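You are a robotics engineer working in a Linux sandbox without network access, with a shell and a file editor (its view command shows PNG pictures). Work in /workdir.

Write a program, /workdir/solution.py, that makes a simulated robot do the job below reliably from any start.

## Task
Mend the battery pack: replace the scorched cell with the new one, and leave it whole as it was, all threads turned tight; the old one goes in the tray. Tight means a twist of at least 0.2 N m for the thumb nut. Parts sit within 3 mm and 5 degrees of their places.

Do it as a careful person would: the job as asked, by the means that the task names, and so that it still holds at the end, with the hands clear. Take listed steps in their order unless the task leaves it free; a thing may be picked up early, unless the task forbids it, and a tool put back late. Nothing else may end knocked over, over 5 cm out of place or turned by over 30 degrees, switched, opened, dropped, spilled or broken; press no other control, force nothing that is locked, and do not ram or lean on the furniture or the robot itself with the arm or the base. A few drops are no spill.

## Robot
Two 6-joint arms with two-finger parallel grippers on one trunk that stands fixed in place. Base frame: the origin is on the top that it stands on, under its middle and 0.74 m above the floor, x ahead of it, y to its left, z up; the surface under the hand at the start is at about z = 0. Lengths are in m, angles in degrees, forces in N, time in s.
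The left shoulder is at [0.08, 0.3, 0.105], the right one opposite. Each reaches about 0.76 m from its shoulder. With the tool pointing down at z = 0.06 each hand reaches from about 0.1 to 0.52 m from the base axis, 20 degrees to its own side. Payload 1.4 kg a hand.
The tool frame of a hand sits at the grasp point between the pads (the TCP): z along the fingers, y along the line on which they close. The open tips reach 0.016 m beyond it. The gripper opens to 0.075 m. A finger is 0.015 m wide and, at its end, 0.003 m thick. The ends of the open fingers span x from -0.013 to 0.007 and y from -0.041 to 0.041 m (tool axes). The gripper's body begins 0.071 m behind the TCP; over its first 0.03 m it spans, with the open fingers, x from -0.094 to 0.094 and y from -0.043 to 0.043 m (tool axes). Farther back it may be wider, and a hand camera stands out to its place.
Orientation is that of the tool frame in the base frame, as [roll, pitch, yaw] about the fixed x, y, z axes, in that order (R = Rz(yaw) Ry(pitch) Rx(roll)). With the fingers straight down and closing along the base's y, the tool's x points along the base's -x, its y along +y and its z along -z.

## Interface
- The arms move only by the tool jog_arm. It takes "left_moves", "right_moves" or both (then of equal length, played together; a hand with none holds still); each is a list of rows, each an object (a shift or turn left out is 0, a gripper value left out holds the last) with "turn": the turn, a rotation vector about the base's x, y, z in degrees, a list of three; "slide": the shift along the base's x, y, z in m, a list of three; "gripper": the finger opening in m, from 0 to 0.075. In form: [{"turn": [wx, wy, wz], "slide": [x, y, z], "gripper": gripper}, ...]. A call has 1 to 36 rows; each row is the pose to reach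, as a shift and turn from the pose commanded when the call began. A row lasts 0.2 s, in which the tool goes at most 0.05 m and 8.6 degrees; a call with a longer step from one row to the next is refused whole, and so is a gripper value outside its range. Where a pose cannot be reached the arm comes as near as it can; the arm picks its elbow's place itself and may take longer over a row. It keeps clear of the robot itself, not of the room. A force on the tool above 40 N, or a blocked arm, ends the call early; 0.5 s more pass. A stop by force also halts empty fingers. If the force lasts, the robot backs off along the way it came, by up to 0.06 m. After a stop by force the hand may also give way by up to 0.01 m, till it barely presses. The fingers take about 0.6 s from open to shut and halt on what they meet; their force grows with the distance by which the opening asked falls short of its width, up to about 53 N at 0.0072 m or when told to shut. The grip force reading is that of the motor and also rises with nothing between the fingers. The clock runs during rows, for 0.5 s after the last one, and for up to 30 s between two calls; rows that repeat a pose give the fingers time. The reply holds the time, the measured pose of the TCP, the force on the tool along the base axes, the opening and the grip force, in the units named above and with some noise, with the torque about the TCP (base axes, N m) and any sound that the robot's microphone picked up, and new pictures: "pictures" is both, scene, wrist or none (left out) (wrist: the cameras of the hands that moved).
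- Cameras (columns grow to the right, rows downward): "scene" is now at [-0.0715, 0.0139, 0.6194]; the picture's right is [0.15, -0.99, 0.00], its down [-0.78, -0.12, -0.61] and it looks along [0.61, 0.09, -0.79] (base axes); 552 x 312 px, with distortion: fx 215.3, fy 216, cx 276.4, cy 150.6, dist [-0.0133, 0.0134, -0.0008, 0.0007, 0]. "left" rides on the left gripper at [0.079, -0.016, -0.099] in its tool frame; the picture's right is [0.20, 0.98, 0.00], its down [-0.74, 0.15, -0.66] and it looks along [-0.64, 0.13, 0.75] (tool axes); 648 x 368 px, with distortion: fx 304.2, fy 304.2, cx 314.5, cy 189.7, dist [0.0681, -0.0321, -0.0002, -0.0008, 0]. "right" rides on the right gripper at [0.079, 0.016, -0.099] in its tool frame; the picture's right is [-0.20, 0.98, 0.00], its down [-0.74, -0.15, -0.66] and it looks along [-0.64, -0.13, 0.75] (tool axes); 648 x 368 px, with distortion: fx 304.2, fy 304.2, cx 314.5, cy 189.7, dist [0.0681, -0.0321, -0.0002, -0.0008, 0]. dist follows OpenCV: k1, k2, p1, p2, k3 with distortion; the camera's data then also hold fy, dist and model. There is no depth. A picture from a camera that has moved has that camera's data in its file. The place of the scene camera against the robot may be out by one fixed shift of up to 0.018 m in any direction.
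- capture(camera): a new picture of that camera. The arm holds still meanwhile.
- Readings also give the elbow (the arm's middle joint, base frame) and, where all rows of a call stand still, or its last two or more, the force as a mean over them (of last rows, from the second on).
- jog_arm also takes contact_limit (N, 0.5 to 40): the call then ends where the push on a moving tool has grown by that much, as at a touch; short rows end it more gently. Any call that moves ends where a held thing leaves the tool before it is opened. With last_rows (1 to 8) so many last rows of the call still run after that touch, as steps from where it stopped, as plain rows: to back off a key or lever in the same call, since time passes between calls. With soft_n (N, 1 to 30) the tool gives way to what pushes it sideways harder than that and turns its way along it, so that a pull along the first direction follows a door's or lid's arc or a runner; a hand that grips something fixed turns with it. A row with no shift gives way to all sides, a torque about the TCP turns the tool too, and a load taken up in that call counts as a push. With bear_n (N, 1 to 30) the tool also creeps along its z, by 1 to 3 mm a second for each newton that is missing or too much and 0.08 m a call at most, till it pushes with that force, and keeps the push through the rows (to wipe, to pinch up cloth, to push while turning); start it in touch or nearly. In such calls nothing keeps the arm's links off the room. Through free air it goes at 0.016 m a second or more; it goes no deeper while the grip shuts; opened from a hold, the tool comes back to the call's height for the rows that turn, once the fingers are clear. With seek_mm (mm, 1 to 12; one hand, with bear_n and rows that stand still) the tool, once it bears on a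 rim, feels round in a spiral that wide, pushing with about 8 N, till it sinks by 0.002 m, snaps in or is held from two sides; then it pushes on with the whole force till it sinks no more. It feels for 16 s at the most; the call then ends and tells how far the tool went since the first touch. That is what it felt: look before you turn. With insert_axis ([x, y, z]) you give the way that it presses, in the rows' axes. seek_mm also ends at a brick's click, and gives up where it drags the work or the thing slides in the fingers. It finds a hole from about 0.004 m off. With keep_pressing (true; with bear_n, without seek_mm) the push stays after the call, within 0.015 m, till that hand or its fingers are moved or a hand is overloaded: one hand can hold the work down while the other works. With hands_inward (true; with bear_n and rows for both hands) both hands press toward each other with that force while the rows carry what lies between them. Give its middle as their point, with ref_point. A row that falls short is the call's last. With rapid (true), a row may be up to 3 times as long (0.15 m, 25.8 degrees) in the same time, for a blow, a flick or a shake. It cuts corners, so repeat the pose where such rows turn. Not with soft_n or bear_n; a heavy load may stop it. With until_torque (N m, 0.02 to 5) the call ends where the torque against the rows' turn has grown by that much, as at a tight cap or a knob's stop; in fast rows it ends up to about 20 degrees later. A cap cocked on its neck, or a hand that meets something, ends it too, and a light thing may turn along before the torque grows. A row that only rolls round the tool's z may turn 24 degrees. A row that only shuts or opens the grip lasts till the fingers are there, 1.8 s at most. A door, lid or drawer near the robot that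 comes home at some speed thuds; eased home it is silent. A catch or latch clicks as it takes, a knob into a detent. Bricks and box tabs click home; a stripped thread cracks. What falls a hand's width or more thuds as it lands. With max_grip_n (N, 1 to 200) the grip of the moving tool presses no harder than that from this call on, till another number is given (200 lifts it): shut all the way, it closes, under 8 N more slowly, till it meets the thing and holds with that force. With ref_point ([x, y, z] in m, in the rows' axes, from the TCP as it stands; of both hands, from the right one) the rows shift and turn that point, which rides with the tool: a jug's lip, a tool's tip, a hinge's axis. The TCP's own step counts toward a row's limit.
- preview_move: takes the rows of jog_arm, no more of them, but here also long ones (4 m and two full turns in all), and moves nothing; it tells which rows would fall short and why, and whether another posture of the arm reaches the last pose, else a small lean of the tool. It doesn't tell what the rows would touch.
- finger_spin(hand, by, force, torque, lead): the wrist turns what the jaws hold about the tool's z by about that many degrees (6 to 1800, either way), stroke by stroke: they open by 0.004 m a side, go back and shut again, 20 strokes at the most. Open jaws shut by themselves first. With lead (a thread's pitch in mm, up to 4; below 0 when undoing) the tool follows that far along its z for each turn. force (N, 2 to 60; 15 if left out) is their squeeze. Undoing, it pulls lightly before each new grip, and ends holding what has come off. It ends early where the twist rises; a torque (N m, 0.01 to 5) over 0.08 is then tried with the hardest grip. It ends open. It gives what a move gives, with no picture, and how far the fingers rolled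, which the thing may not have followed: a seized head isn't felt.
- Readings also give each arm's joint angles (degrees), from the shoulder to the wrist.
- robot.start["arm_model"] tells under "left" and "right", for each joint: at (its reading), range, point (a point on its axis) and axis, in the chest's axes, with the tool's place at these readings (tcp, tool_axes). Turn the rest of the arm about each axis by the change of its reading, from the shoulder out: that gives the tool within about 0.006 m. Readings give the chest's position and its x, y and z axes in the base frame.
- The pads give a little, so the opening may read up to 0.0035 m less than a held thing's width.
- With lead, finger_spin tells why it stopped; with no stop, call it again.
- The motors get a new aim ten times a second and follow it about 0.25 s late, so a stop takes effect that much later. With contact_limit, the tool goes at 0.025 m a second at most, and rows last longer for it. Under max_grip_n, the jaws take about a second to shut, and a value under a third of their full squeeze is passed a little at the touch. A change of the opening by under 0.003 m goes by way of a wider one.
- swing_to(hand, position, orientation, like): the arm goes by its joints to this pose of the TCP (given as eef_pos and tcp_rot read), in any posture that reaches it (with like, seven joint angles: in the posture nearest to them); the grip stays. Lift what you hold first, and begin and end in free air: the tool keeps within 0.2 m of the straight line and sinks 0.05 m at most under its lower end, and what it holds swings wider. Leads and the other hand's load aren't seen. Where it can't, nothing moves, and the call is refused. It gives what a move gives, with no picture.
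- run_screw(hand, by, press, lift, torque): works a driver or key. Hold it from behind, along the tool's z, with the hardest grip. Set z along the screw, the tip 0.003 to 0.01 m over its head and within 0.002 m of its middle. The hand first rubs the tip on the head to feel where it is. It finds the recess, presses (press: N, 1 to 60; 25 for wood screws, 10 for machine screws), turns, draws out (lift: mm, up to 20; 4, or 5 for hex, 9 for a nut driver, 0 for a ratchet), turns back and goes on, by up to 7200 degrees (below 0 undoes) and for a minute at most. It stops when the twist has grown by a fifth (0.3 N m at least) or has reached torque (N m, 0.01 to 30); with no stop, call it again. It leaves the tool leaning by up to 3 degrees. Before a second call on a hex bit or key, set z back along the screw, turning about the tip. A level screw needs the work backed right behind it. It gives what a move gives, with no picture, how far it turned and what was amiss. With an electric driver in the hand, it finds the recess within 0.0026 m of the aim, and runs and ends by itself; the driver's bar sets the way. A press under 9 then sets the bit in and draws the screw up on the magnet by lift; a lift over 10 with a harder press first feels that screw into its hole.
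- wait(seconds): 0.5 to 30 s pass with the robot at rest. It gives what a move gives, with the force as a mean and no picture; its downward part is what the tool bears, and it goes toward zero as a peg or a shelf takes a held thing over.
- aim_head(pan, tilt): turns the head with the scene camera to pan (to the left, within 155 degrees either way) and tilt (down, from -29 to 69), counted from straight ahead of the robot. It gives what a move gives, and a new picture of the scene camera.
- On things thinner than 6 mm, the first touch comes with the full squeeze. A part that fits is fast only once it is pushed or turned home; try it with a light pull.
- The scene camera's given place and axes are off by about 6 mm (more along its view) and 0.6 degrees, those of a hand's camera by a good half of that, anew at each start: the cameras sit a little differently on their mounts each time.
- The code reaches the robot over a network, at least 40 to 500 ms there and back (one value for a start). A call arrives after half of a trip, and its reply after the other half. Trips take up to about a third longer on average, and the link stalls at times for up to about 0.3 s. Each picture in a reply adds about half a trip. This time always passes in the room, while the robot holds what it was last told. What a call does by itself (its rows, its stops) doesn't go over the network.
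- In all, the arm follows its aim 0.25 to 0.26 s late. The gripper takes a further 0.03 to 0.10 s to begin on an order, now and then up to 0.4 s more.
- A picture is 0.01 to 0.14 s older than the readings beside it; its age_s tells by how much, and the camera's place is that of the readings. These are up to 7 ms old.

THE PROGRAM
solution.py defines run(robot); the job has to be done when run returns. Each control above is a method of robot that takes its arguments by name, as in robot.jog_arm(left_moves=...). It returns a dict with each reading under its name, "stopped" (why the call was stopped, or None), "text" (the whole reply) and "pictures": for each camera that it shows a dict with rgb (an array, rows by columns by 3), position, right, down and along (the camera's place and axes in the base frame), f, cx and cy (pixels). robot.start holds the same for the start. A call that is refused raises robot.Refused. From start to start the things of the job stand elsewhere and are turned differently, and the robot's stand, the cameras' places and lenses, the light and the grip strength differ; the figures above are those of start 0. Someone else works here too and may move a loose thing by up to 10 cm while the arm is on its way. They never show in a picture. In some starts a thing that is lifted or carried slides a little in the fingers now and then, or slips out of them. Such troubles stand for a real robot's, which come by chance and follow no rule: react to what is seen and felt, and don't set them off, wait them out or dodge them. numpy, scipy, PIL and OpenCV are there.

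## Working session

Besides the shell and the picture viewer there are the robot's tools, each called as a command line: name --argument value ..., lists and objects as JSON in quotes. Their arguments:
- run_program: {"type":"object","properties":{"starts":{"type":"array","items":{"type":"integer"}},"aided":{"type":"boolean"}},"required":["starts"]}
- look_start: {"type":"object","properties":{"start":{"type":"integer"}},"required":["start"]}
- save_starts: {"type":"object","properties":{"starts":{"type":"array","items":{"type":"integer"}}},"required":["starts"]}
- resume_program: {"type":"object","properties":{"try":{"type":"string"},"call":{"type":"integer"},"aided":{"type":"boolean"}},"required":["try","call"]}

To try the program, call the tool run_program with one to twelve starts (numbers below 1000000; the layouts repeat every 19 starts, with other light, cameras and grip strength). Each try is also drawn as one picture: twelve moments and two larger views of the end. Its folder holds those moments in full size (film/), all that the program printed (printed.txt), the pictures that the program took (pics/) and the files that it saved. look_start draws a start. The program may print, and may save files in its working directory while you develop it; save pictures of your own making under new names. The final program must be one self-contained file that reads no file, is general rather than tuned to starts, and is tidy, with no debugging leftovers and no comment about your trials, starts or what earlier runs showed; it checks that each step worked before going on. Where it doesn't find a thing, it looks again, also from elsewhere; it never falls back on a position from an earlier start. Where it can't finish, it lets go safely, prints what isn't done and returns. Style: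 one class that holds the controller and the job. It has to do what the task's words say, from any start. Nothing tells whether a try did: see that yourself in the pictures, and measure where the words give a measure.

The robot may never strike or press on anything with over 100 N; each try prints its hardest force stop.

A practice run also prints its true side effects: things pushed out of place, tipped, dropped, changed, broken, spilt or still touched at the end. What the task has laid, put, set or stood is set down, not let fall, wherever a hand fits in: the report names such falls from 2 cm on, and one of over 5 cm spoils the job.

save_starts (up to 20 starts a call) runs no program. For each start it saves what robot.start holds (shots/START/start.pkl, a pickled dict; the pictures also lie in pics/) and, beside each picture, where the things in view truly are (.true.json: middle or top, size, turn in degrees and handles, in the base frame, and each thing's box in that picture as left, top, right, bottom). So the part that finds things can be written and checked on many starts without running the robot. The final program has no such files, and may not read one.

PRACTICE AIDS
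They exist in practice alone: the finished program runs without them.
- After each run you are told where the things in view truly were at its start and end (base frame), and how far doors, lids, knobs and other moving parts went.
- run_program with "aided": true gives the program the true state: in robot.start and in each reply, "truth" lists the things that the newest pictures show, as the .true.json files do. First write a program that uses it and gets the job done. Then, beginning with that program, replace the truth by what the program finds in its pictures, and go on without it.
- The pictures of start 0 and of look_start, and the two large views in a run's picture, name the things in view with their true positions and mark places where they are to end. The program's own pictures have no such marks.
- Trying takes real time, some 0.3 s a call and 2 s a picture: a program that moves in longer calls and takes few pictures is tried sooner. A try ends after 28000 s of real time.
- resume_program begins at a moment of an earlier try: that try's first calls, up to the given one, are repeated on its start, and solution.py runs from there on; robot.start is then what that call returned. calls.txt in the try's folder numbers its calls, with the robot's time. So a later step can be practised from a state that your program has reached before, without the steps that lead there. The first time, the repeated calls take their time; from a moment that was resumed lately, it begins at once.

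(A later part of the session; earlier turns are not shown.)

```bash
cd /workdir; cat src/job.py
```

```text
    def fit_pack(self, view, guess, span):
        """The best of several fits of the pack to a picture; with a wide span it may have swung round the hand."""
        def starts():
            yield guess
            if wide:
                yield from swung(guess, self.tool()[:3, 3], np.radians([-21, -7, -14, -28, 7, 16, 26]))
            yield search(view, shape, guess, span, np.arange(-2 - 3 * wide, 3 + 3 * wide) * 5 * DEG, self.load())[0]
            for x, y in ((8, 0), (-8, 0), (0, 8), (0, -8), (16, 0), (-16, 0)):
                yield guess @ shifted(x * MM, y * MM)

        wide = span > 0.03
        shape, doubt = self.pack_shape(), 3 * self.pack_doubt() + np.diag(spread(12, 12, 0, 0, 0, 5) ** 2)
        fits = (fit(view, shape, guess, doubt, self.load(), start=start) for start in starts())
        return best_of(fits, 0.75 if wide else 0.78)

    def watch_pack(self, span=0.015, support=0.43):
        """Takes a picture and learns from it where the pack is; gives the fit, or None if it isn't there."""
        view = self.look()
        if self.held:
            self.inspect(view)
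        found = self.fit_pack(view, self.pack, span)
        expected = np.linalg.norm(difference(found.frame, self.pack) * [1, 1, 1, 0.1, 0.1, 0.1]) < 0.008
        if found.support < support + 0.09 * (not expected) or found.count < 40:
            return None
        self.register(view, found)
        return found

    def inspect(self, view):
        """Measures how the held thing sits in the fingers; a nut's chamfer feigns a slight tilt, which is left out."""
        tool = self.tool()
        axes = np.kron(np.eye(2), tool[:3, :3])
        doubt = axes @ np.diag(spread(3, 0.4, 3, 0.5, 3, 0.5) ** 2) @ axes.T
        fits = (fit(view, self.held.shape, tool @ self.held.frame, doubt, self.scenery(),
                    start=tool @ shifted(z=slide * MM) @ self.held.frame) for slide in (0, -4, 4, 8))
        found = best_of(fits, 0.8)
        if found.support > 0.6 or found.count > 160:
            before, self.held.frame = self.held.frame, inverse(tool) @ found.frame
            if self.held.name.startswith("nut") and abs(difference(self.held.frame, before)[4]) < 6.5 * DEG:
                top = NUT[0, 5] * Z
                self.held.frame = pose(apply(self.held.frame, top), before[:3, :3]) @ pose(-top)
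        return found

    # ------------------------------------------------------------ finding things

    def survey(self):
        """Finds the things on the bench with the scene camera, keeping the best sight of each."""
        picture = self.call("capture", camera="scene")["pictures"]["scene"]
        view = develop(picture, camera_frame(picture))
        ball = np.stack(combine(*[[-0.036, 0.036]] * 3), -1)
        for side in ("left", "right"):
            foot = self.foot_of(side)
            frames = links(foot, backward(foot, self.read_tool(side)))
            chain = [foot * [1, 1, 0], *(frame[:3, 3] for frame in frames[1:5]), apply(frames[6], [-0.044, 0, -0.11])]
            for begin, end in zip(chain, chain[1:]):
                hide(view, np.vstack([begin + ball, end + ball]), grey=True)
            hide(view, apply(frames[6], HULL[(HULL[:, 2] > -0.11) & (HULL[:, 0] < 0.02)]), grey=True)
        for name, shape in (("tray", TRAY), ("pack", self.pack_shape()), ("holder", HOLDER),
                            ("leaflet", LEAFLET), ("new cell", CELL)):
            if name == "leaflet":
                frame, score = scan_leaflet(view)
            else:
                paint, rests = KINDS[name.split()[0]]
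                frame, score = scan(view, shape, paint, rests[:1])
            if name not in self.surveyed or score > self.surveyed[name].score:
                self.surveyed[name] = Record(shape=shape, frame=frame, score=score)
            if self.surveyed[name].score > 0.3:
                cover(view, shape, self.surveyed[name].frame)

    def viewpoints(self, place, distance):
        """Tool frames from which the hand's camera sees a place from three sides; none if it is too far."""
        yaw, lean, more = combine(np.arange(0, 360, 15) * DEG, np.arange(0, 41, 10) * DEG, [0, 0.03])
        tools = pose(place) @ downward(yaw, lean) @ shifted(0.02 + more, 0, -distance - more)
        room = self.rate(tools, rise=0)
        score = np.where(room > 0.005, room - 0.015 * lean - 0.1 * more, -1)
        roll = np.nan_to_num(self.joints_for(tools)[:, 5])
        return [tools[(score - 0.02 * abs(roll - wanted)).argmax()] for wanted in (0, -1.2, 1.2) if score.max() > -1]

    def roam(self, place, distance):
        """Yields pictures of a place from three sides, and then of the rest of the bench."""
        spots = np.stack(combine([0.15, 0.33, 0.51], np.arange(-0.45, 0.46, 0.18), [0.06]), -1)
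        spots = spots[on_bench(*spots.T[:2])]
        for spot in [None, *spots[np.linalg.norm(spots - place, axis=1).argsort()]]:
            for tool in self.viewpoints(place, distance) if spot is None else self.viewpoints(spot, 0.1)[:1]:
                self.travel(tool, grip=None if self.held else 0.075)
                yield self.look(calibrate=not self.held)

    def right_way_round(self, view, frame):
        """Whether the picture is red where a pack at this frame is; its outline is much the same both ways."""
        redness = painted(view, self.pack_shape(), frame, RED)[1][:, 1]
        return len(redness) > 10 and (redness > 0.5).mean() > 0.3

    def seek_pack(self):
        """Finds the pack, and which way round it stands, from above it; gives the picture."""
        for view in self.roam(self.on_pack(0, 60), 0.09):
            for wide in (False, True):
                guess = scan(view, self.pack_shape(), ORANGE if "lid" in self.fitted else TEAL,
                             [UPRIGHT])[0] if wide else self.pack
                for turn in (0, np.pi):
                    found = self.fit_pack(view, guess @ turned(Z, turn), 0.05)
                    if found.support > 0.66 and found.count > 150 and self.right_way_round(view, found.frame):
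                        self.pack = flat(*found.frame[:2, 3], heading(found.frame))
                        self.unsettle(0.03, 10)
                        self.register(view, found)
                        return view
        raise RuntimeError("the pack can't be found")

    def hover(self, goal, **options):
        """Takes the hand to goal(), a frame that depends on where the pack is seen."""
        for _ in range(3):
            aim = goal()
            self.travel(aim, **options)
            self.unsettle(0.001, 0.5)
            if not self.watch_pack():
                self.seek_pack()
            elif np.linalg.norm(goal()[:3, 3] - aim[:3, 3]) < 0.008:
                self.home = self.pack if self.home is None else self.home
                return
        raise RuntimeError("the pack can't be made out from near by")

    def sight(self, view, name, span=0.025):
        """Seeks a loose thing in a picture, so far round its last place or, with no span, all over."""
        thing, others = self.things[name], self.scenery(name) + self.load()
        spins = span and thing.shape[:, 7].all() and abs(thing.frame[2, 2]) > 0.9
        if span:
            guesses = [thing.frame @ end for end in (UPRIGHT, FLIP)[:1 + (name == "new cell")]]
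            guesses += [search(view, thing.shape, guess, span, [0] if spins else np.radians([-8, -4, 0, 4, 8]),
                               others)[0] for guess in guesses]
        else:
            for body in others:
                cover(view, *body)
            guesses = [scan(view, thing.shape, *KINDS[name.split()[0]])[0]]
        fits = [best_fit(view, thing.shape, guess, spread(8, 8, 1.5, 0.5, 0.5, 0.1 if spins else 5), others)
                for guess in guesses]
        found = max(fits, key=lambda found: found.support * (found.count > 25)
                    + search(view, thing.shape, found.frame, 2 * MM, others=others)[1])
        if found.support > 0.6 and found.count > 25:
            thing.frame = found.frame
        return thing.frame is found.frame

    def locate(self, name):
        """Measures where a loose thing is; False if that is not where it was believed to be."""
        before, start, gap = self.things[name].frame, self.tool(), self.reading("finger_gap")
        near = self.sight(self.look(), name)
        if not (near or any(self.sight(view, name, None) for view in self.roam(before[:3, 3], 0.12))):
            raise RuntimeError(f"the {name} can't be found")
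        now = self.things[name].frame
        if np.linalg.norm(now[:3, 3] - before[:3, 3]) > 0.008 or now[:3, 2] @ before[:3, 2] < 0.95:
            return False
        if not near:
            self.things[name].frame = pose(now[:3, 3], before[:3, :3])
            self.travel(start, grip=None if self.held else gap)
        return True

    def refine(self, name):
        """Corrects the place of a loose thing between the fingers, if a picture shows it well."""
        thing = self.things[name]
        found = best_fit(self.look(), thing.shape, thing.frame, spread(3, 3, 1.5, 0.5, 0.5, 1), self.scenery(name))
        if found.support > 0.6 and np.linalg.norm(difference(found.frame, thing.frame)[:3]) < 0.008:
            thing.frame = found.frame
        return found

    def scorched_slot(self, view):
        """The one slot whose cell shows no colour of a sound one, if the picture tells."""
        points, tone = painted(view, self.pack_shape(), self.pack, TEAL)
        x, _, z = points.T / MM
        sides = [-tone[(abs(x - slot) < 8) & (z > 33) & (z < 57), 1] for slot in SLOTS]
        colours = np.array([np.median(side) if len(side) > 15 else np.inf for side in sides])
        order = np.argsort(colours)
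        return order[0] if colours[order[0]] < 0.15 and 0.3 < colours[order[1]] < np.inf else None

    # ------------------------------------------------------------ taking and setting down

    def on_pack(self, x, z):
        return apply(self.pack, np.stack(np.broadcast_arrays(x, 0, z), -1) * MM)

    def berth(self, name):
        """Where a part sits in the pack, as x and z, and how far above that it first catches; in mm."""
        if name.endswith("cell"):
            return SLOTS[self.slot], CELL_SEAT, SOCKET
        x, z = (POSTS[int(name[-1])], NUT_SEAT + THREAD) if name.startswith("nut") else \
            (0, BOARD_SEAT if name == "board" else LID_SEAT)
        return x, z, STUD_TOP - z

    def seat(self, name):
        return pose(self.on_pack(*self.berth(name)[:2]), self.pack[:3, :3])

    def hold(self, name, shape, frame):
        """Shuts the fingers on a thing that lies between them."""
        gap = self.grip(0, 40)
        if abs(gap + 0.0015 - 2 * shape[0, 3]) > 0.004:
            raise RuntimeError(f"the fingers missed the {name}")
        self.things.pop(name, None)
        self.fitted.pop(name, None)
        self.held = Record(name=name, shape=shape, frame=inverse(self.tool()) @ frame, gap=gap)
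        self.held.frame[1, 3] -= apply(self.held.frame, shape[0, 1] * Y)[1]

    def note_let_go(self):
        """Notes where the thing that has left the fingers will be: in its seat, or on the bench below."""
        name, shape, frame = self.held.name, self.held.shape, self.tool() @ self.held.frame
        x, z, mouth = self.berth(name)
        off = difference(frame, self.seat(name))[:3] / MM
        if np.hypot(*off[:2]) < 5 and off[2] < mouth - 2:
            self.fitted[name] = lifted(shape, x, z)
        else:
            self.things[name] = Record(shape=shape, frame=flat(*frame[:2, 3], heading(frame)) @ resting(shape, UPRIGHT))
        self.held = None

    def lose(self):
        self.lost = self.held.name
        self.note_let_go()
        raise RuntimeError(f"the {self.lost} slipped out of the fingers")

    def release(self, wider=0.012):
        if self.held:
            self.note_let_go()
        self.grip(min(0.075, self.reading("finger_gap") + wider))

    def rise(self, height, **options):
        self.move(self.eased(raised(self.tool(), height)), **options)

    def pick(self, name, grasps, ignore=()):
        """Picks a loose thing up by the grasp that has most room; False if none has any."""
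        def above(tool):
            clear = apply(thing.frame, skin(thing.shape))[:, 2].max() - apply(tool, HULL)[:, 2].min()
            return self.eased(raised(tool, clear + 0.022))

        thing, ignore = self.things[name], [name, *ignore] + ["spacer"] * (name == "board")
        spins = ALL_ROUND if thing.shape[:, 7].all() else ALL_ROUND[:1]
        for _ in range(4):
            tools = (thing.frame @ spins[:, None] @ grasps).reshape(-1, 4, 4)
            slant = abs(tools[:, 2, 1])
            score = np.where(slant < 0.3, self.rate(tools, ignore, 0.04), -1)
            effort = np.abs(np.nan_to_num(self.joints_for(tools)) - self.joints()).max(1)
            order = [k for k in np.argsort(0.002 * effort + 0.1 * slant - score)
                     if score[k] > 0.004 and slack(self.joints_for(above(tools[k]))) > 0]
            best = next((k for least in (0.012, 0.007) for k in order if self.way_to(above(tools[k]), least)), None)
            if best is None:
                return False
            thing.frame, chosen = thing.frame @ spins[best // len(grasps)], grasps[best % len(grasps)]
            self.travel(above(tools[best]), grip=2 * bounds(thing.shape)[0, 3] + 0.02)
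            if self.locate(name):
                self.move(raised(thing.frame @ chosen, 0.01))
                self.refine(name)
                self.move(thing.frame @ chosen, pace=0.005)
                self.settle(thing.frame @ chosen, MM, 1)
                self.hold(name, thing.shape, thing.frame)
                return True
        raise RuntimeError(f"the {name} doesn't stay where it is seen")

    def fetch(self, name, grasps, makeshifts):
        """Picks a thing up by one of the grasps, if need be after moving it by a makeshift one, or the pack off it."""
        for _ in range(3):
            if self.pick(name, grasps):
                return
            if self.pick(name, makeshifts) or self.pick(name, makeshifts, ["nut 0", "nut 1"]):
                self.park(grasps)
            elif self.apart_from(name, self.pack[None])[0] < 0.06:
                self.shift_pack(name)
        raise RuntimeError(f"the hand can't get at the {name}")

    def bench_place(self, tilt, *later):
        """A free place of the bench for the held thing, tilted so, that also suits one of each later set of grasps."""
        x, y, yaw = combine(np.arange(0.1, 0.48, 0.02), np.arange(-0.42, 0.43, 0.02), np.arange(0, 360, 20) * DEG)
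        out = np.hypot(x - self.foot[0], y - self.foot[1])
        usable = on_bench(x, y) & (out > 0.17) & (out < 0.39)
        places = flat(x, y, yaw)[usable] @ resting(self.held.shape, tilt)
        apart = self.room(places, skin(self.held.shape))
        score = 0.7 * apart
        for grasps in [[inverse(self.held.frame)], *later]:
< truncated lines 271-580 >
...st))

    def reach_nut(self, post, roll):
        """Lowers the open fingers round a nut."""
        self.hover(lambda: self.at_nut(post, 20, roll), grip=0.034)
        self.settle(self.at_nut(post, 20, roll), 3 * MM, 1)
        self.move(self.at_nut(post, self.nut_height(post), roll))
        self.settle(self.at_nut(post, self.nut_height(post), roll), tries=1)

    def keep_to_nut(self, post, roll):
        """Sees that the open fingers stand round a nut, whose pack may have shifted."""
        for _ in range(3):
            goal = self.at_nut(post, self.nut_height(post), roll)
            miss = np.linalg.norm(difference(goal, self.tool())[:3])
            if miss < 0.0065:
                return self.settle(goal, 3.5 * MM, 1)
            self.rise(0.02)
            self.reach_nut(post, roll)
        raise RuntimeError(f"the fingers don't get round the nut {post}")

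    def twirl(self, post, turn, push=0):
        """One stroke that turns a loose nut to the left by up to so many degrees, aimed so many mm too deep.

        The fingers then let go and swing back round the nut, over the terminals.
        """
        begin = np.sign(turn) * ROLL
        end = begin - 2 * ROLL * np.clip(turn / STROKE, -1, 1)
        self.keep_to_nut(post, begin)
        self.count_turn(post, begin, end)
        height = self.nut_height(post)
        forth = self.joints_for(self.at_nut(post, height - push, begin + (end - begin) * EASE))
        back = self.joints_for(self.at_nut(post, height + (6 - height) * HUMP, end + (begin - end) * EASE))
        if not self.follow(0.022, forth, 0.036, back, rapid=True):
            raise RuntimeError(f"the hand was stopped at a nut ({self.reply['stopped']})")
        self.unsettle(0.001, 0.7)
        if not (self.watch_pack() or self.watch_pack(0.04)):
            raise RuntimeError("the pack has shifted under the hand")

    def came_off(self):
        """Whether the nut in the fingers is seen to have risen from the pack, rather than lifting it."""
        self.unsettle(0.004, 5)
        found = self.fit_pack(self.look(), self.pack, 0.04)
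        lift = (inverse(found.frame) @ self.tool() @ self.held.frame)[2, 3] / MM - NUT_SEAT - THREAD
        return lift > 5 and found.support > 0.42

    def draw_nut(self, post, turn):
        """Undoes a nut by so many degrees in one grip and lifts it; if it doesn't come off, lets it go again.

        A nut that jams against the top of its thread is turned back in.
        """
        name, height = f"nut {post}", self.nut_height(post)
        rolls = np.linspace(ROLL, ROLL - 2 * ROLL * turn / STROKE, 21)
        self.keep_to_nut(post, ROLL)
        self.count_turn(post, ROLL, rolls[-1])
        self.hold(name, NUT, raised(self.seat(name), (height - THREAD) * MM))
        jammed = not self.follow(self.joints_for(self.at_nut(post, THREAD, rolls[1:])), rapid=True, until_torque=0.08)
        self.rise(0.014, pace=0.003)
        if self.came_off():
            return True
        self.held, self.fitted[name] = None, lifted(NUT, POSTS[post], NUT_SEAT + THREAD)
        self.move(self.at_nut(post, THREAD, self.joints()[5] / DEG), pace=0.004)
        self.release(0.011)
        self.rise(0.016)
        if jammed:
            self.undone[post] = FREE_TURN
            self.reach_nut(post, -ROLL)
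            self.twirl(post, -170, push=3)
            self.rise(0.016)
        return False

    def take_nut_off(self, post):
        """Undoes a nut by count, and on until it can be lifted off, and parks it."""
        if f"nut {post}" not in self.fitted:
            return
        self.bring_pack_near(0.003)
        for least in (0, 120, 120, 120, 120, 120):
            self.reach_nut(post, ROLL)
            while self.undone[post] < FREE_TURN - 200:
                self.twirl(post, FREE_TURN - 170 - self.undone[post])
            if self.draw_nut(post, np.clip(FREE_TURN + 66 - self.undone[post], least, STROKE)):
                self.rise(0.01, pace=0.005)
                self.watch_pack(0.04)
                return self.park()
        raise RuntimeError(f"the nut {post} doesn't come off")

    def fit_nut(self, post):
        name, self.undone[post] = f"nut {post}", FREE_TURN
        if name in self.fitted:
            return
        self.fetch(name, grasp(10.5)[None], grasp(10.5, np.arange(-30, 41, 10)))
        turns = turned(Z, np.pi * (1 - post) + np.radians([-40, 40, -90, 90, 180]))
        fitting = self.rate(raised(self.seat(name) @ turns, 0.02) @ grasp(10.5), ["pack"], 0.003) > 0.008
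        turn = turns[fitting.argmax()]
        self.hover(lambda: raised(self.seat(name) @ turn, 0.026) @ inverse(self.held.frame))
        self.insert(turn)
        self.rise(0.022)

    def run_nut_down(self, post):
        """Turns a nut down its thread, by count, to somewhat above its seat."""
        if self.undone[post] > 100:
            self.bring_pack_near(0.003)
            self.reach_nut(post, -ROLL)
            while self.undone[post] > 100:
                self.twirl(post, 50 - self.undone[post], push=3 * (self.undone[post] > FREE_TURN - 400))
            self.rise(0.02)

    def braced(self, post, tool):
        """The joints' aim with which the tool, at a frame round a nut, presses the pack to the bench through it.

        As far as the fingers close along the pack, they also bear toward its far end, whose friction counts most.
        """
        end, along = np.sign(POSTS[post]), tool[:3, 0] @ self.pack[:3, 1]
        force = self.pack[:3, :3] @ (BRACING * [end * along ** 2, end * along ** 2, 1])
        tilt = -end * along * X
        joints = self.joints_for(tool @ shifted(z=13 * MM) @ pose(turn=rotation(TILT * tilt)) @ shifted(z=-13 * MM))
        arms = levers(self.foot + self.shift, joints + self.offsets, self.on_pack(POSTS[post], NUT_SEAT + 10))
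        return joints + np.r_[force, tool[:3, :3] @ tilt * TILTING] @ arms / STIFFNESS

    def wrench(self, post, roll, pieces, place):
        """From a roll of the wrist on, turns a braced nut to the right by so many times 30 degrees.

        It ends where the camera sees the pack slide along: the nut then resists with more than the bench's
        friction, and the pack is turned back by it, toward a place. Gives the degrees that the pack slid.
        """
        def play(path):
            if not self.follow(path, touch=True):
                raise RuntimeError(f"the hand was stopped at a nut ({self.reply['stopped']})")

        self.reach_nut(post, roll)
        self.keep_to_nut(post, roll)
        tools = self.at_nut(post, 0.5, roll) @ turned(Z, np.arange(-2, 6 * pieces + 1) * 5 * DEG)
        free, braced = self.joints_for(tools), np.array([self.braced(post, tool) for tool in tools])
        if abs(self.grip(0) + 0.0015 - 2 * NUT[0, 2]) > 0.004:
            raise RuntimeError(f"the fingers missed the nut {post}")
        ramp = np.linspace(free[2], braced[2], 8)
        if not self.follow(ramp[1:], touch=True):
            play(ramp[1:6])
        for now in range(8, len(tools), 6):
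            play(braced[now - 5:now + 1])
            before = self.pack
            self.unsettle(0.006, 10)
            if not self.watch_pack(0.04):
                raise RuntimeError("the pack can't be made out from the nut")
            slid = difference(before, self.pack)[5] / DEG
            if slid > 8:
                break
        play(np.linspace(braced[now], free[now], 6)[1:])
        back = round(difference(place, self.pack)[5] / DEG / 5) + 1
        if slid > 8 and back > 0:
            play(free[:now][::-1][:back])
            self.pack = flat(*before[:2, 3], heading(place))
            self.unsettle(0.006, 4)
        self.release(0.011)
        self.rise(0.02)
        return slid

    def tighten_nut(self, post):
        """Turns a nut to its seat, and on, with the fingers along the pack, until the pack slides twice instead."""
        self.bring_pack_near(0.005)
        place, rolls, slides = self.pack, np.arange(12 - ROLL, ROLL - 26, 2), []
        if not any(self.wrench(post, rolls[0], 7, place) > 8 for _ in range(6)):
            raise RuntimeError(f"the nut {post} doesn't reach its seat")
        while len(slides) < 2 or min(slides[-2:]) < 15:
            if len(slides) == 10:
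                raise RuntimeError(f"the nut {post} doesn't get tight")
            midway = self.at_nut(post, 0, rolls) @ turned(Z, 15 * DEG)
            slides.append(self.wrench(post, rolls[np.abs(midway[:, :3, 1] @ self.pack[:3, 0]).argmax()], 1, place))

    # ------------------------------------------------------------ the job

    def choose_arm(self):
        """Surveys the bench and takes the arm that has to stretch least."""
        def stretch(side):
            places = np.array([self.surveyed[name].frame[:3, 3] for name in ("pack", "pack", "tray", "new cell")])
            return ((np.hypot(*(places - self.foot_of(side)).T[:2]) - 0.38).clip(0) ** 2).sum()

        self.survey()
        self.use(min(("left", "right"), key=stretch))
        self.pack = self.surveyed["pack"].frame
        self.note_survey(np.zeros(3))
        self.look(calibrate=True)

    def note_survey(self, error):
        self.things = {name: Record(shape=thing.shape, frame=pose(error) @ thing.frame)
                       for name, thing in self.surveyed.items()
                       if name in ("tray", "new cell") or name != "pack" and thing.score > 0.3}

    def get_bearings(self):
        """Looks at the pack from three sides to learn the arm's errors and which cell is scorched."""
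        self.slot = self.scorched_slot(self.seek_pack())
        self.survey()
        error = (self.pack - self.surveyed["pack"].frame)[:3, 3]
        self.note_survey(error * (np.linalg.norm(error) < 0.04))
        for tool in self.viewpoints(self.on_pack(0, 60), 0.08)[1:]:
            self.travel(tool)
            view = self.look(calibrate=True)
            found = self.fit_pack(view, self.pack, 0.025)
            if found.support > 0.6:
                self.register(view, found)
                self.slot = self.scorched_slot(view) if self.slot is None else self.slot
        if self.slot is None:
            raise RuntimeError("no cell can be told as the scorched one")
        for name in ("tray", "new cell"):
            if self.surveyed[name].score < 0.3:
                self.locate(name)
        del self.fitted[f"cell {self.slot}"]
        self.fitted["old cell"] = lifted(SCORCHED, SLOTS[self.slot], CELL_SEAT)
        cell = self.things["new cell"]
        cell.shape, cell.frame = for_slot(CELL, self.slot), cell.frame @ turned(Y, np.pi * self.slot)

    def check_pack(self):
        """Draws the hand clear and sees that the pack stands whole, with no nut left above the board."""
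        view = self.seek_pack()
        for post in (0, 1):
            name = f"nut {post}"
            seat, rest = self.seat(name), [(shape, self.pack) for part, shape in self.fitted.items() if part != name]
            found = best_of((fit(view, NUT, seat, spread(0.5, 0.5, 6, 0.2, 0.2, 0.1), rest, start=raised(seat, depth))
                             for depth in np.linspace(-THREAD, 0, 3) * MM), 0.9)
            if found.support > 0.7 and difference(found.frame, seat)[2] > -THREAD / 2 * MM and found.count > 25:
                raise RuntimeError(f"the {name} stands above the board")

    def seek_in_seat(self, name):
        """Looks whether a part that has slipped from the fingers over its seat has fallen into it."""
        thing, seat = self.things[name], self.seat(name)
        below = thing.frame
        if np.linalg.norm(difference(below, seat)[:2]) < 0.015:
            for tool in self.viewpoints(seat[:3, 3], 0.08):
                self.travel(tool, grip=0.075)
                thing.frame = seat
                found, thing.frame = self.refine(name), below
                if found.support > 0.6 and found.count > 25 and abs(difference(found.frame, seat)[2]) < 0.004:
                    self.fitted[name] = lifted(self.things.pop(name).shape, *self.berth(name)[:2])
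                    return

    def recover(self):
        """Gets the hand free and empty after a step has failed, and finds what has slipped from it."""
        name = self.held.name if self.held else self.lost
        if self.held:
            self.rise(0.015)
            self.park()
        else:
            self.release(0.01 * (self.reading("grasp_force") > 5))
            self.rise(np.clip(0.14 - self.tool()[2, 3], 0, 0.04))
        if self.lost in self.things:
            self.seek_in_seat(self.lost)
        if name == "lid" and name in self.things:
            self.part_lid()
            name = "board"
        if self.lost and name in self.things and not self.in_tray(name):
            self.locate(name)
        self.lost = None

    def attempt(self, step, *arguments):
        for tries_left in (4, 3, 2, 1, 0):
            try:
                if tries_left < 4:
                    self.recover()
                return step(*arguments)
            except self.troubles as trouble:
                if not tries_left:
                    raise
                print(f"Trying again: {trouble}")

    def give_up(self):
        """Leaves the hand empty and clear, as far as that can be done safely."""
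        self.lost = None
        try:
            self.recover()
        except self.troubles as trouble:
            print(f"The hand can't get clear: {trouble}")

    def mend(self):
        steps = [("survey the bench", self.choose_arm),
                 ("find the scorched cell", self.get_bearings),
                 ("bring the pack within reach", self.bring_pack_near),
                 ("stand the new cell the right way up", self.stand_up, "new cell"),
                 ("take off the first nut", self.take_nut_off, 0),
                 ("take off the second nut", self.take_nut_off, 1),
                 ("take off the board and spacer", self.take_lid_off),
                 ("put the scorched cell in the tray", self.discard_old_cell),
                 ("fit the new cell", self.fit_new_cell),
                 ("fit the spacer and board", self.fit_lid),
                 ("fit the first nut", self.fit_nut, 0),
                 ("run the first nut down", self.run_nut_down, 0),
                 ("fit the second nut", self.fit_nut, 1),
                 ("run the second nut down", self.run_nut_down, 1),
                 ("tighten the first nut", self.tighten_nut, 0),
                 ("tighten the second nut", self.tighten_nut, 1),
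                 ("put the pack back in its place", self.put_pack_back),
                 ("check the pack", self.check_pack)]
        for number, (_, *step) in enumerate(steps):
            try:
                self.attempt(*step)
            except self.troubles as trouble:
                self.give_up()
                print(f"Stopped, as {trouble}. Not done: {', '.join(step[0] for step in steps[number:])}.")
                return
        print("The pack is mended.")
```

```bash
cd /workdir; tail -60 runs/051_start87/log.txt | cut -c1-220; cat tmp/final.sh
```

```text
    truth nut(461,-118,134 y-75 t20)
#266 t=2883 r=4128 pack poor 0.00 0 [0. 0. 0. 0. 0. 0.]
#266 t=2883 r=4129 pack poor 0.00 0 [  0.   0.   0.   0.   0. 180.]
#266 t=2883 r=4142 pack poor 0.28 113 [248.  221.9  -4.7  -0.3  -0.3 -65.2]
#266 t=2883 r=4154 pack poor 0.25 101 [231.7 233.    2.8  -0.1   0.3 116.2]
#267 t=2914 r=4170 travel to [ 160. -126.  155.] [ 64. -14. 110.  78.   4. -37.] room 1000 miss [-1.   0.7  1.7  0.2 -0.1  0. ]
#268 t=2914 r=4172 pack poor 0.00 0 [0. 0. 0. 0. 0. 0.]
#268 t=2914 r=4173 pack poor 0.00 0 [  0.   0.   0.   0.   0. 180.]
#268 t=2914 r=4189 pack poor 0.12 37 [ 34.5 319.5   1.2   0.6  -0.6  58.4]
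#268 t=2914 r=4200 pack poor 0.09 24 [  58.7  285.1   -0.2    0.     0.1 -117.7]
#269 t=2946 r=4216 travel to [304.  44. 147.] [56. 25. 68. 67. -0. -2.] room 1000 miss [ 1.5 -0.3 -1.8 -0.2 -0.  -0.3]
#270 t=2946 r=4217 pack poor 0.00 0 [0. 0. 0. 0. 0. 0.]
#270 t=2946 r=4217 pack poor 0.00 0 [  0.   0.   0.   0.   0. 180.]
#270 t=2946 r=4236 pack poor 0.08 29 [ 35.3 211.   -2.6   0.1   1.   26.4]
#270 t=2946 r=4249 pack poor 0.11 51 [ 101.3  262.4    2.8    0.6   -0.8 -152.8]
#271 t=2979 r=4264 travel to [433.  13. 148.] [40. 32. 62. 58. -0. -1.] room 1000 miss [-1.1  0.3  0.8  0.3  0.3  0.2]
    truth nut(431,15,132 y-58 t30)
#272 t=2979 r=4265 pack poor 0.00 0 [0. 0. 0. 0. 0. 0.]
#272 t=2979 r=4266 pack poor 0.00 0 [  0.   0.   0.   0.   0. 180.]
#272 t=2979 r=4279 pack poor 0.14 39 [ 319.4  253.1    2.5    0.2   -1.  -163.9]
#272 t=2979 r=4289 pack poor 0.18 49 [322.8 275.3   1.4   0.1  -0.3  18.9]
#273 t=3008 r=4303 travel to [136.  39. 147.] [78.  9. 91. 62. -3.  6.] room 1000 miss [ 0.5 -0.7  2.8  0.2 -0.4 -0. ]
#274 t=3008 r=4304 pack poor 0.00 0 [0. 0. 0. 0. 0. 0.]
#274 t=3008 r=4305 pack poor 0.00 0 [  0.   0.   0.   0.   0. 180.]
#274 t=3008 r=4322 pack poor 0.02 7 [-152.3  244.     0.     0.     0.1  158.4]
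#274 t=3008 r=4333 pack poor 0.02 15 [-136.1  276.6   -0.6    0.6   -0.2    3.2]
#275 t=3041 r=4349 travel to [330. 148. 127.] [ 55.  34.  65.  47.  19. -25.] room 1000 miss [ 1.   1.2 -3.8 -0.1  0.3  0.2]
    truth nut(325,151,115 y-12 t39)
#276 t=3041 r=4351 pack poor 0.00 0 [0. 0. 0. 0. 0. 0.]
#276 t=3041 r=4352 pack poor 0.00 0 [  0.   0.   0.   0.   0. 180.]
#276 t=3041 r=4368 pack poor 0.11 13 [-247.1  513.5    0.6   -0.2    0.4  -17.9]
#276 t=3041 r=4374 pack poor 0.12 13 [-247.4  509.1    0.5    0.4    0.3  164.5]
#277 t=3070 r=4389 travel to [150. 148. 127.] [77. 16. 93. 33.  7. -7.] room 1000 miss [-0.9 -0.9  1.2 -0.1 -0.4 -0.6]
#278 t=3070 r=4390 pack poor 0.00 0 [0. 0. 0. 0. 0. 0.]
#278 t=3070 r=4390 pack poor 0.00 0 [  0.   0.   0.   0.   0. 180.]
#278 t=3070 r=4408 pack poor 0.08 21 [-219.6  512.6    0.4   -0.4   -0.5  108.4]
#278 t=3070 r=4423 pack poor 0.08 36 [-254.7  499.     0.8   -0.9   -0.1  -56.9]
Traceback (most recent call last):
  File "solution.py", line 1930, in run
    try: job(s)
         ~~~^^^
  File "solution.py", line 1920, in job
    s.attempt(s.fit_nut,0); s.attempt(s.fit_nut,1)
    ~~~~~~~~~^^^^^^^^^^^^^
  File "solution.py", line 1864, in attempt
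    s.mark(' '.join([step.__name__]+list(map(str,a)))); return super().attempt(step,*a)
                                                               ~~~~~~~~~~~~~~~^^^^^^^^^
  File "solution.py", line 1782, in attempt
    return step(*arguments)
  File "solution.py", line 1617, in fit_nut
    self.hover(lambda: raised(self.seat(name) @ turn, 0.026) @ inverse(self.held.frame))
    ~~~~~~~~~~^^^^^^^^^^^^^^^^^^^^^^^^^^^^^^^^^^^^^^^^^^^^^^^^^^^^^^^^^^^^^^^^^^^^^^^^^^
  File "solution.py", line 1056, in hover
    self.seek_pack()
    ~~~~~~~~~~~~~~^^
  File "solution.py", line 1047, in seek_pack
    raise RuntimeError("the pack can't be found")
RuntimeError: the pack can't be found

#278 t=3070 r=4423 MARK end
cd /workdir; { cat src/geom.py src/kin.py src/model.py src/shapes.py src/vision.py src/ctrl.py src/job.py; printf '\n\ndef run(robot):\n    PackMender(robot).mend()\n'; } | python3 -c "
import sys,re
s=sys.stdin.read()
s=re.sub(r'\n{4,}','\n\n\n',s)
s=re.sub(r'\n{3}(?=    (def |# ---))','\n\n',s)
open('solution.py','w').write(s)"
python3 -m pyflakes solution.py 2>&1 | head; awk 'length>120{print FILENAME": "FNR": "length}' solution.py; wc -l solution.py
```

```bash
cd /workdir; diff tmp/src_048/job.py src/job.py; diff tmp/src_048/shapes.py src/shapes.py; diff tmp/src_048/ctrl.py src/ctrl.py
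```

```text
29c29
<         """Measures how the held thing sits in the fingers."""
---
>         """Measures how the held thing sits in the fingers; a nut's chamfer feigns a slight tilt, which is left out."""
37c37,40
<             self.held.frame = inverse(tool) @ found.frame
---
>             before, self.held.frame = self.held.frame, inverse(tool) @ found.frame
>             if self.held.name.startswith("nut") and abs(difference(self.held.frame, before)[4]) < 6.5 * DEG:
>                 top = NUT[0, 5] * Z
>                 self.held.frame = pose(apply(self.held.frame, top), before[:3, :3]) @ pose(-top)
175,177c178,182
<         if name.startswith("nut"):
<             return POSTS[int(name[-1])], NUT_SEAT + THREAD, STUD_TOP - NUT_SEAT - THREAD
<         return (0, LID_SEAT, STUD_TOP - LID_SEAT) if name == "lid" else (SLOTS[self.slot], CELL_SEAT, SOCKET)
---
>         if name.endswith("cell"):
>             return SLOTS[self.slot], CELL_SEAT, SOCKET
>         x, z = (POSTS[int(name[-1])], NUT_SEAT + THREAD) if name.startswith("nut") else \
>             (0, BOARD_SEAT if name == "board" else LID_SEAT)
>         return x, z, STUD_TOP - z
185c190
<         if abs(gap + 0.0015 - 2 * bounds(shape)[0, 3]) > 0.004:
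---
>         if abs(gap + 0.0015 - 2 * shape[0, 3]) > 0.004:
190c195
<         self.held.frame[1, 3] = 0
---
>         self.held.frame[1, 3] -= apply(self.held.frame, shape[0, 1] * Y)[1]
222c227
<         thing = self.things[name]
---
>         thing, ignore = self.things[name], [name, *ignore] + ["spacer"] * (name == "board")
227c232
<             score = np.where(slant < 0.3, self.rate(tools, [name, *ignore], 0.04), -1)
---
>             score = np.where(slant < 0.3, self.rate(tools, ignore, 0.04), -1)
303,304c308,309
<     def insert(self, turn):
<         """Feels the held part, turned so, down into its seat, trying the likeliest spots first, and lets it go."""
---
>     def feel_in(self, turn):
>         """Feels the held part, turned so, into the mouth of its seat, at the likeliest spots first; gives the goal."""
306,307c311
<         goal, mouth = self.seat(name) @ turn @ inverse(self.held.frame), self.berth(name)[2] * MM
<         across = np.arange(-4, 4.1, 0.25) * MM
---
>         mouth, across = self.berth(name)[2] * MM, np.arange(-4, 4.1, 0.25) * MM
310,311c314,316
<         scale = [1, 1, 0, 0, 0, 0.15 * (name == "lid")]
<         for _ in range(12):
---
>         scale = [1, 1, 0, 0, 0, 0.15 * (not self.held.shape[0, 7])]
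>         for _ in range(10):
>             goal = self.seat(name) @ turn @ inverse(self.held.frame)
318c323
<                 break
---
>                 return nudged(goal, reached * np.sign(scale))
320,323c325,338
<         else:
<             self.move(raised(aim, mouth + 8 * MM))
<             raise RuntimeError(f"the {name} doesn't go in")
<         goal = nudged(goal, reached * np.sign(scale))
---
>             self.move(raised(aim, mouth + 8 * MM), pace=0.008)
>             self.unsettle(0.002, 1.5)
>             self.watch_pack(support=0.68)
>         raise RuntimeError(f"the {name} doesn't go in")
> 
>     def on_stud(self):
>         """Whether the held nut is seen round its stud, and not beside it."""
>         self.unsettle(0.002, 1.5)
>         return self.watch_pack(0.04) and \
>             np.linalg.norm(difference(self.tool() @ self.held.frame, self.seat(self.held.name))[:2]) < 0.005
> 
>     def insert(self, turn):
>         """Lowers the held part, turned so, into its seat, swaying it where it sticks, and lets it go."""
>         name, goal = self.held.name, self.feel_in(turn)
327a343,344
>                 if name.startswith("nut") and not self.on_stud():
>                     break
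333c350,351
<         self.move(raised(self.tool(), mouth + 8 * MM - difference(self.tool(), goal)[2]), pace=0.005)
---
>         self.move(raised(self.tool(), (self.berth(name)[2] + 8) * MM - difference(self.tool(), goal)[2]), pace=0.005)
>         self.unsettle(0.006, 4)
513,519c531,545
<     def fit_lid(self):
<         if "lid" in self.fitted:
<             return
<         fitting = slack(self.joints_for(raised(self.seat("lid") @ LID_GRASPS, 0.04))) > 2
<         self.fetch("lid", LID_GRASPS[fitting], grasp(5, *combine(np.arange(-20, 41, 10), [0, 180])))
<         self.hover(lambda: self.beside_pack(raised(self.seat("lid"), 0.042) @ inverse(self.held.frame)))
<         above = raised(self.seat("lid"), 0.04) @ inverse(self.held.frame)
---
>     def part_lid(self):
>         """Takes the lid on the bench as two things from now on, as they may have shifted on each other."""
>         frame = self.things.pop("lid").frame
>         self.things["spacer"] = Record(shape=SPACER, frame=frame)
>         self.things["board"] = Record(shape=BOARD, frame=raised(frame, SPACER[0, 5]))
> 
>     def suited(self, name, grasps):
>         """Those of the grasps in which the arm can bring a part over the studs."""
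>         return grasps[slack(self.joints_for(raised(self.seat(name) @ grasps, (self.berth(name)[2] + 7) * MM))) > 2]
> 
>     def fit_over_studs(self, name, grasps, makeshifts):
>         mouth = self.berth(name)[2] * MM
>         self.fetch(name, self.suited(name, grasps), makeshifts)
>         self.hover(lambda: self.beside_pack(raised(self.seat(name), mouth + 9 * MM) @ inverse(self.held.frame)))
>         above = raised(self.seat(name), mouth + 7 * MM) @ inverse(self.held.frame)
525a552,565
>     def fit_lid(self):
>         """Fits spacer and board together or, if they are parted, one by one, the board by its heat sink."""
>         if "lid" in self.things:
>             self.fit_over_studs("lid", LID_GRASPS, LID_MAKESHIFTS)
>         if "spacer" in self.things:
>             if self.things["board"].frame[2, 3] > SPACER[0, 5] / 2:
>                 self.fetch("board", BOARD_MAKESHIFTS, BOARD_MAKESHIFTS)
>                 self.park(self.suited("board", BOARD_GRASPS))
>             self.fit_over_studs("spacer", LID_GRASPS, LID_MAKESHIFTS)
>         if "board" in self.things:
>             self.fit_over_studs("board", BOARD_GRASPS, BOARD_MAKESHIFTS)
>         if "board" in self.fitted:
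>             self.fitted["lid"] = np.vstack([self.fitted.pop("spacer"), self.fitted.pop("board")])
> 
760,761c800,801
<     def find_fallen(self, name):
<         """Finds a part that has slipped from the fingers: in its seat, if it fell over that, or on the bench."""
---
>     def seek_in_seat(self, name):
>         """Looks whether a part that has slipped from the fingers over its seat has fallen into it."""
772,773d811
<         if not self.in_tray(name):
<             self.locate(name)
776a815
>         name = self.held.name if self.held else self.lost
784c823,828
<             self.find_fallen(self.lost)
---
>             self.seek_in_seat(self.lost)
>         if name == "lid" and name in self.things:
>             self.part_lid()
>             name = "board"
>         if self.lost and name in self.things and not self.in_tray(name):
>             self.locate(name)
58c58
< CELL_SEAT, LID_SEAT, NUT_SEAT, STUD_TOP, SOCKET, THREAD, PITCH = 38.5, 60.5, 75, 93.5, 23.5, 5.8, 1
---
> CELL_SEAT, LID_SEAT, BOARD_SEAT, NUT_SEAT, STUD_TOP, SOCKET, THREAD, PITCH = 38.5, 60.5, 73, 75, 93.5, 23.5, 5.8, 1
62,67c62,69
< LID = lifted([block(0, 0, 179, 26.7, 60.5, 73, ORANGE), block(0, 0, 181.3, 26.7, 73, 75, GREEN),
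<               block(0, 3, 43.8, 16.5, 75, 87.6, BLACK), block(-54.1, 2.5, 12.7, 12.7, 75, 83.6, RED),
<               block(54.1, 2.5, 12.7, 12.7, 75, 83.6, BLACK)]
<              + [rod(x, 2.5, 5, 83.6, 85, METAL) for x in (-54.1, 54.1)]
<              + [block(x, -9, 33, 5, 75, 75.2, METAL) for x in (-23, 23)]
<              + [block(x, y, 6, 4, 75, 76, BLACK) for x in (-34.7, 34.7) for y in (-0.9, 7.1)], 0, -LID_SEAT)
---
> # The loose parts; the first solid of each is the one that the fingers close on.
> SPACER = np.array([block(0, 0, 179, 26.7, 0, 12.5, ORANGE)])
> BOARD = np.array([block(0, 3, 43.8, 16.5, 2, 14.6, BLACK), block(0, 0, 181.3, 26.7, 0, 2, GREEN),
>                   block(-54.1, 2.5, 12.7, 12.7, 2, 10.6, RED), block(54.1, 2.5, 12.7, 12.7, 2, 10.6, BLACK)]
>                  + [rod(x, 2.5, 5, 10.6, 12, METAL) for x in (-54.1, 54.1)]
>                  + [block(x, -9, 33, 5, 2, 2.2, METAL) for x in (-23, 23)]
>                  + [block(x, y, 6, 4, 2, 3, BLACK) for x in (-34.7, 34.7) for y in (-0.9, 7.1)])
> LID = np.vstack([SPACER, lifted(BOARD, 0, BOARD_SEAT - LID_SEAT)])
92a95,97
> LID_MAKESHIFTS = grasp(5, *combine(np.arange(-20, 41, 10), [0, 180]))
> BOARD_GRASPS = shifted(0, BOARD[0, 1]) @ grasp(8, 0, np.array([0, 180]))
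> BOARD_MAKESHIFTS = shifted(0, BOARD[0, 1], 3 * MM) @ LID_MAKESHIFTS
103a109
>          "board": (GREEN, [UPRIGHT, raised(UPRIGHT, SPACER[0, 5])]), "spacer": (ORANGE, [UPRIGHT]),
```

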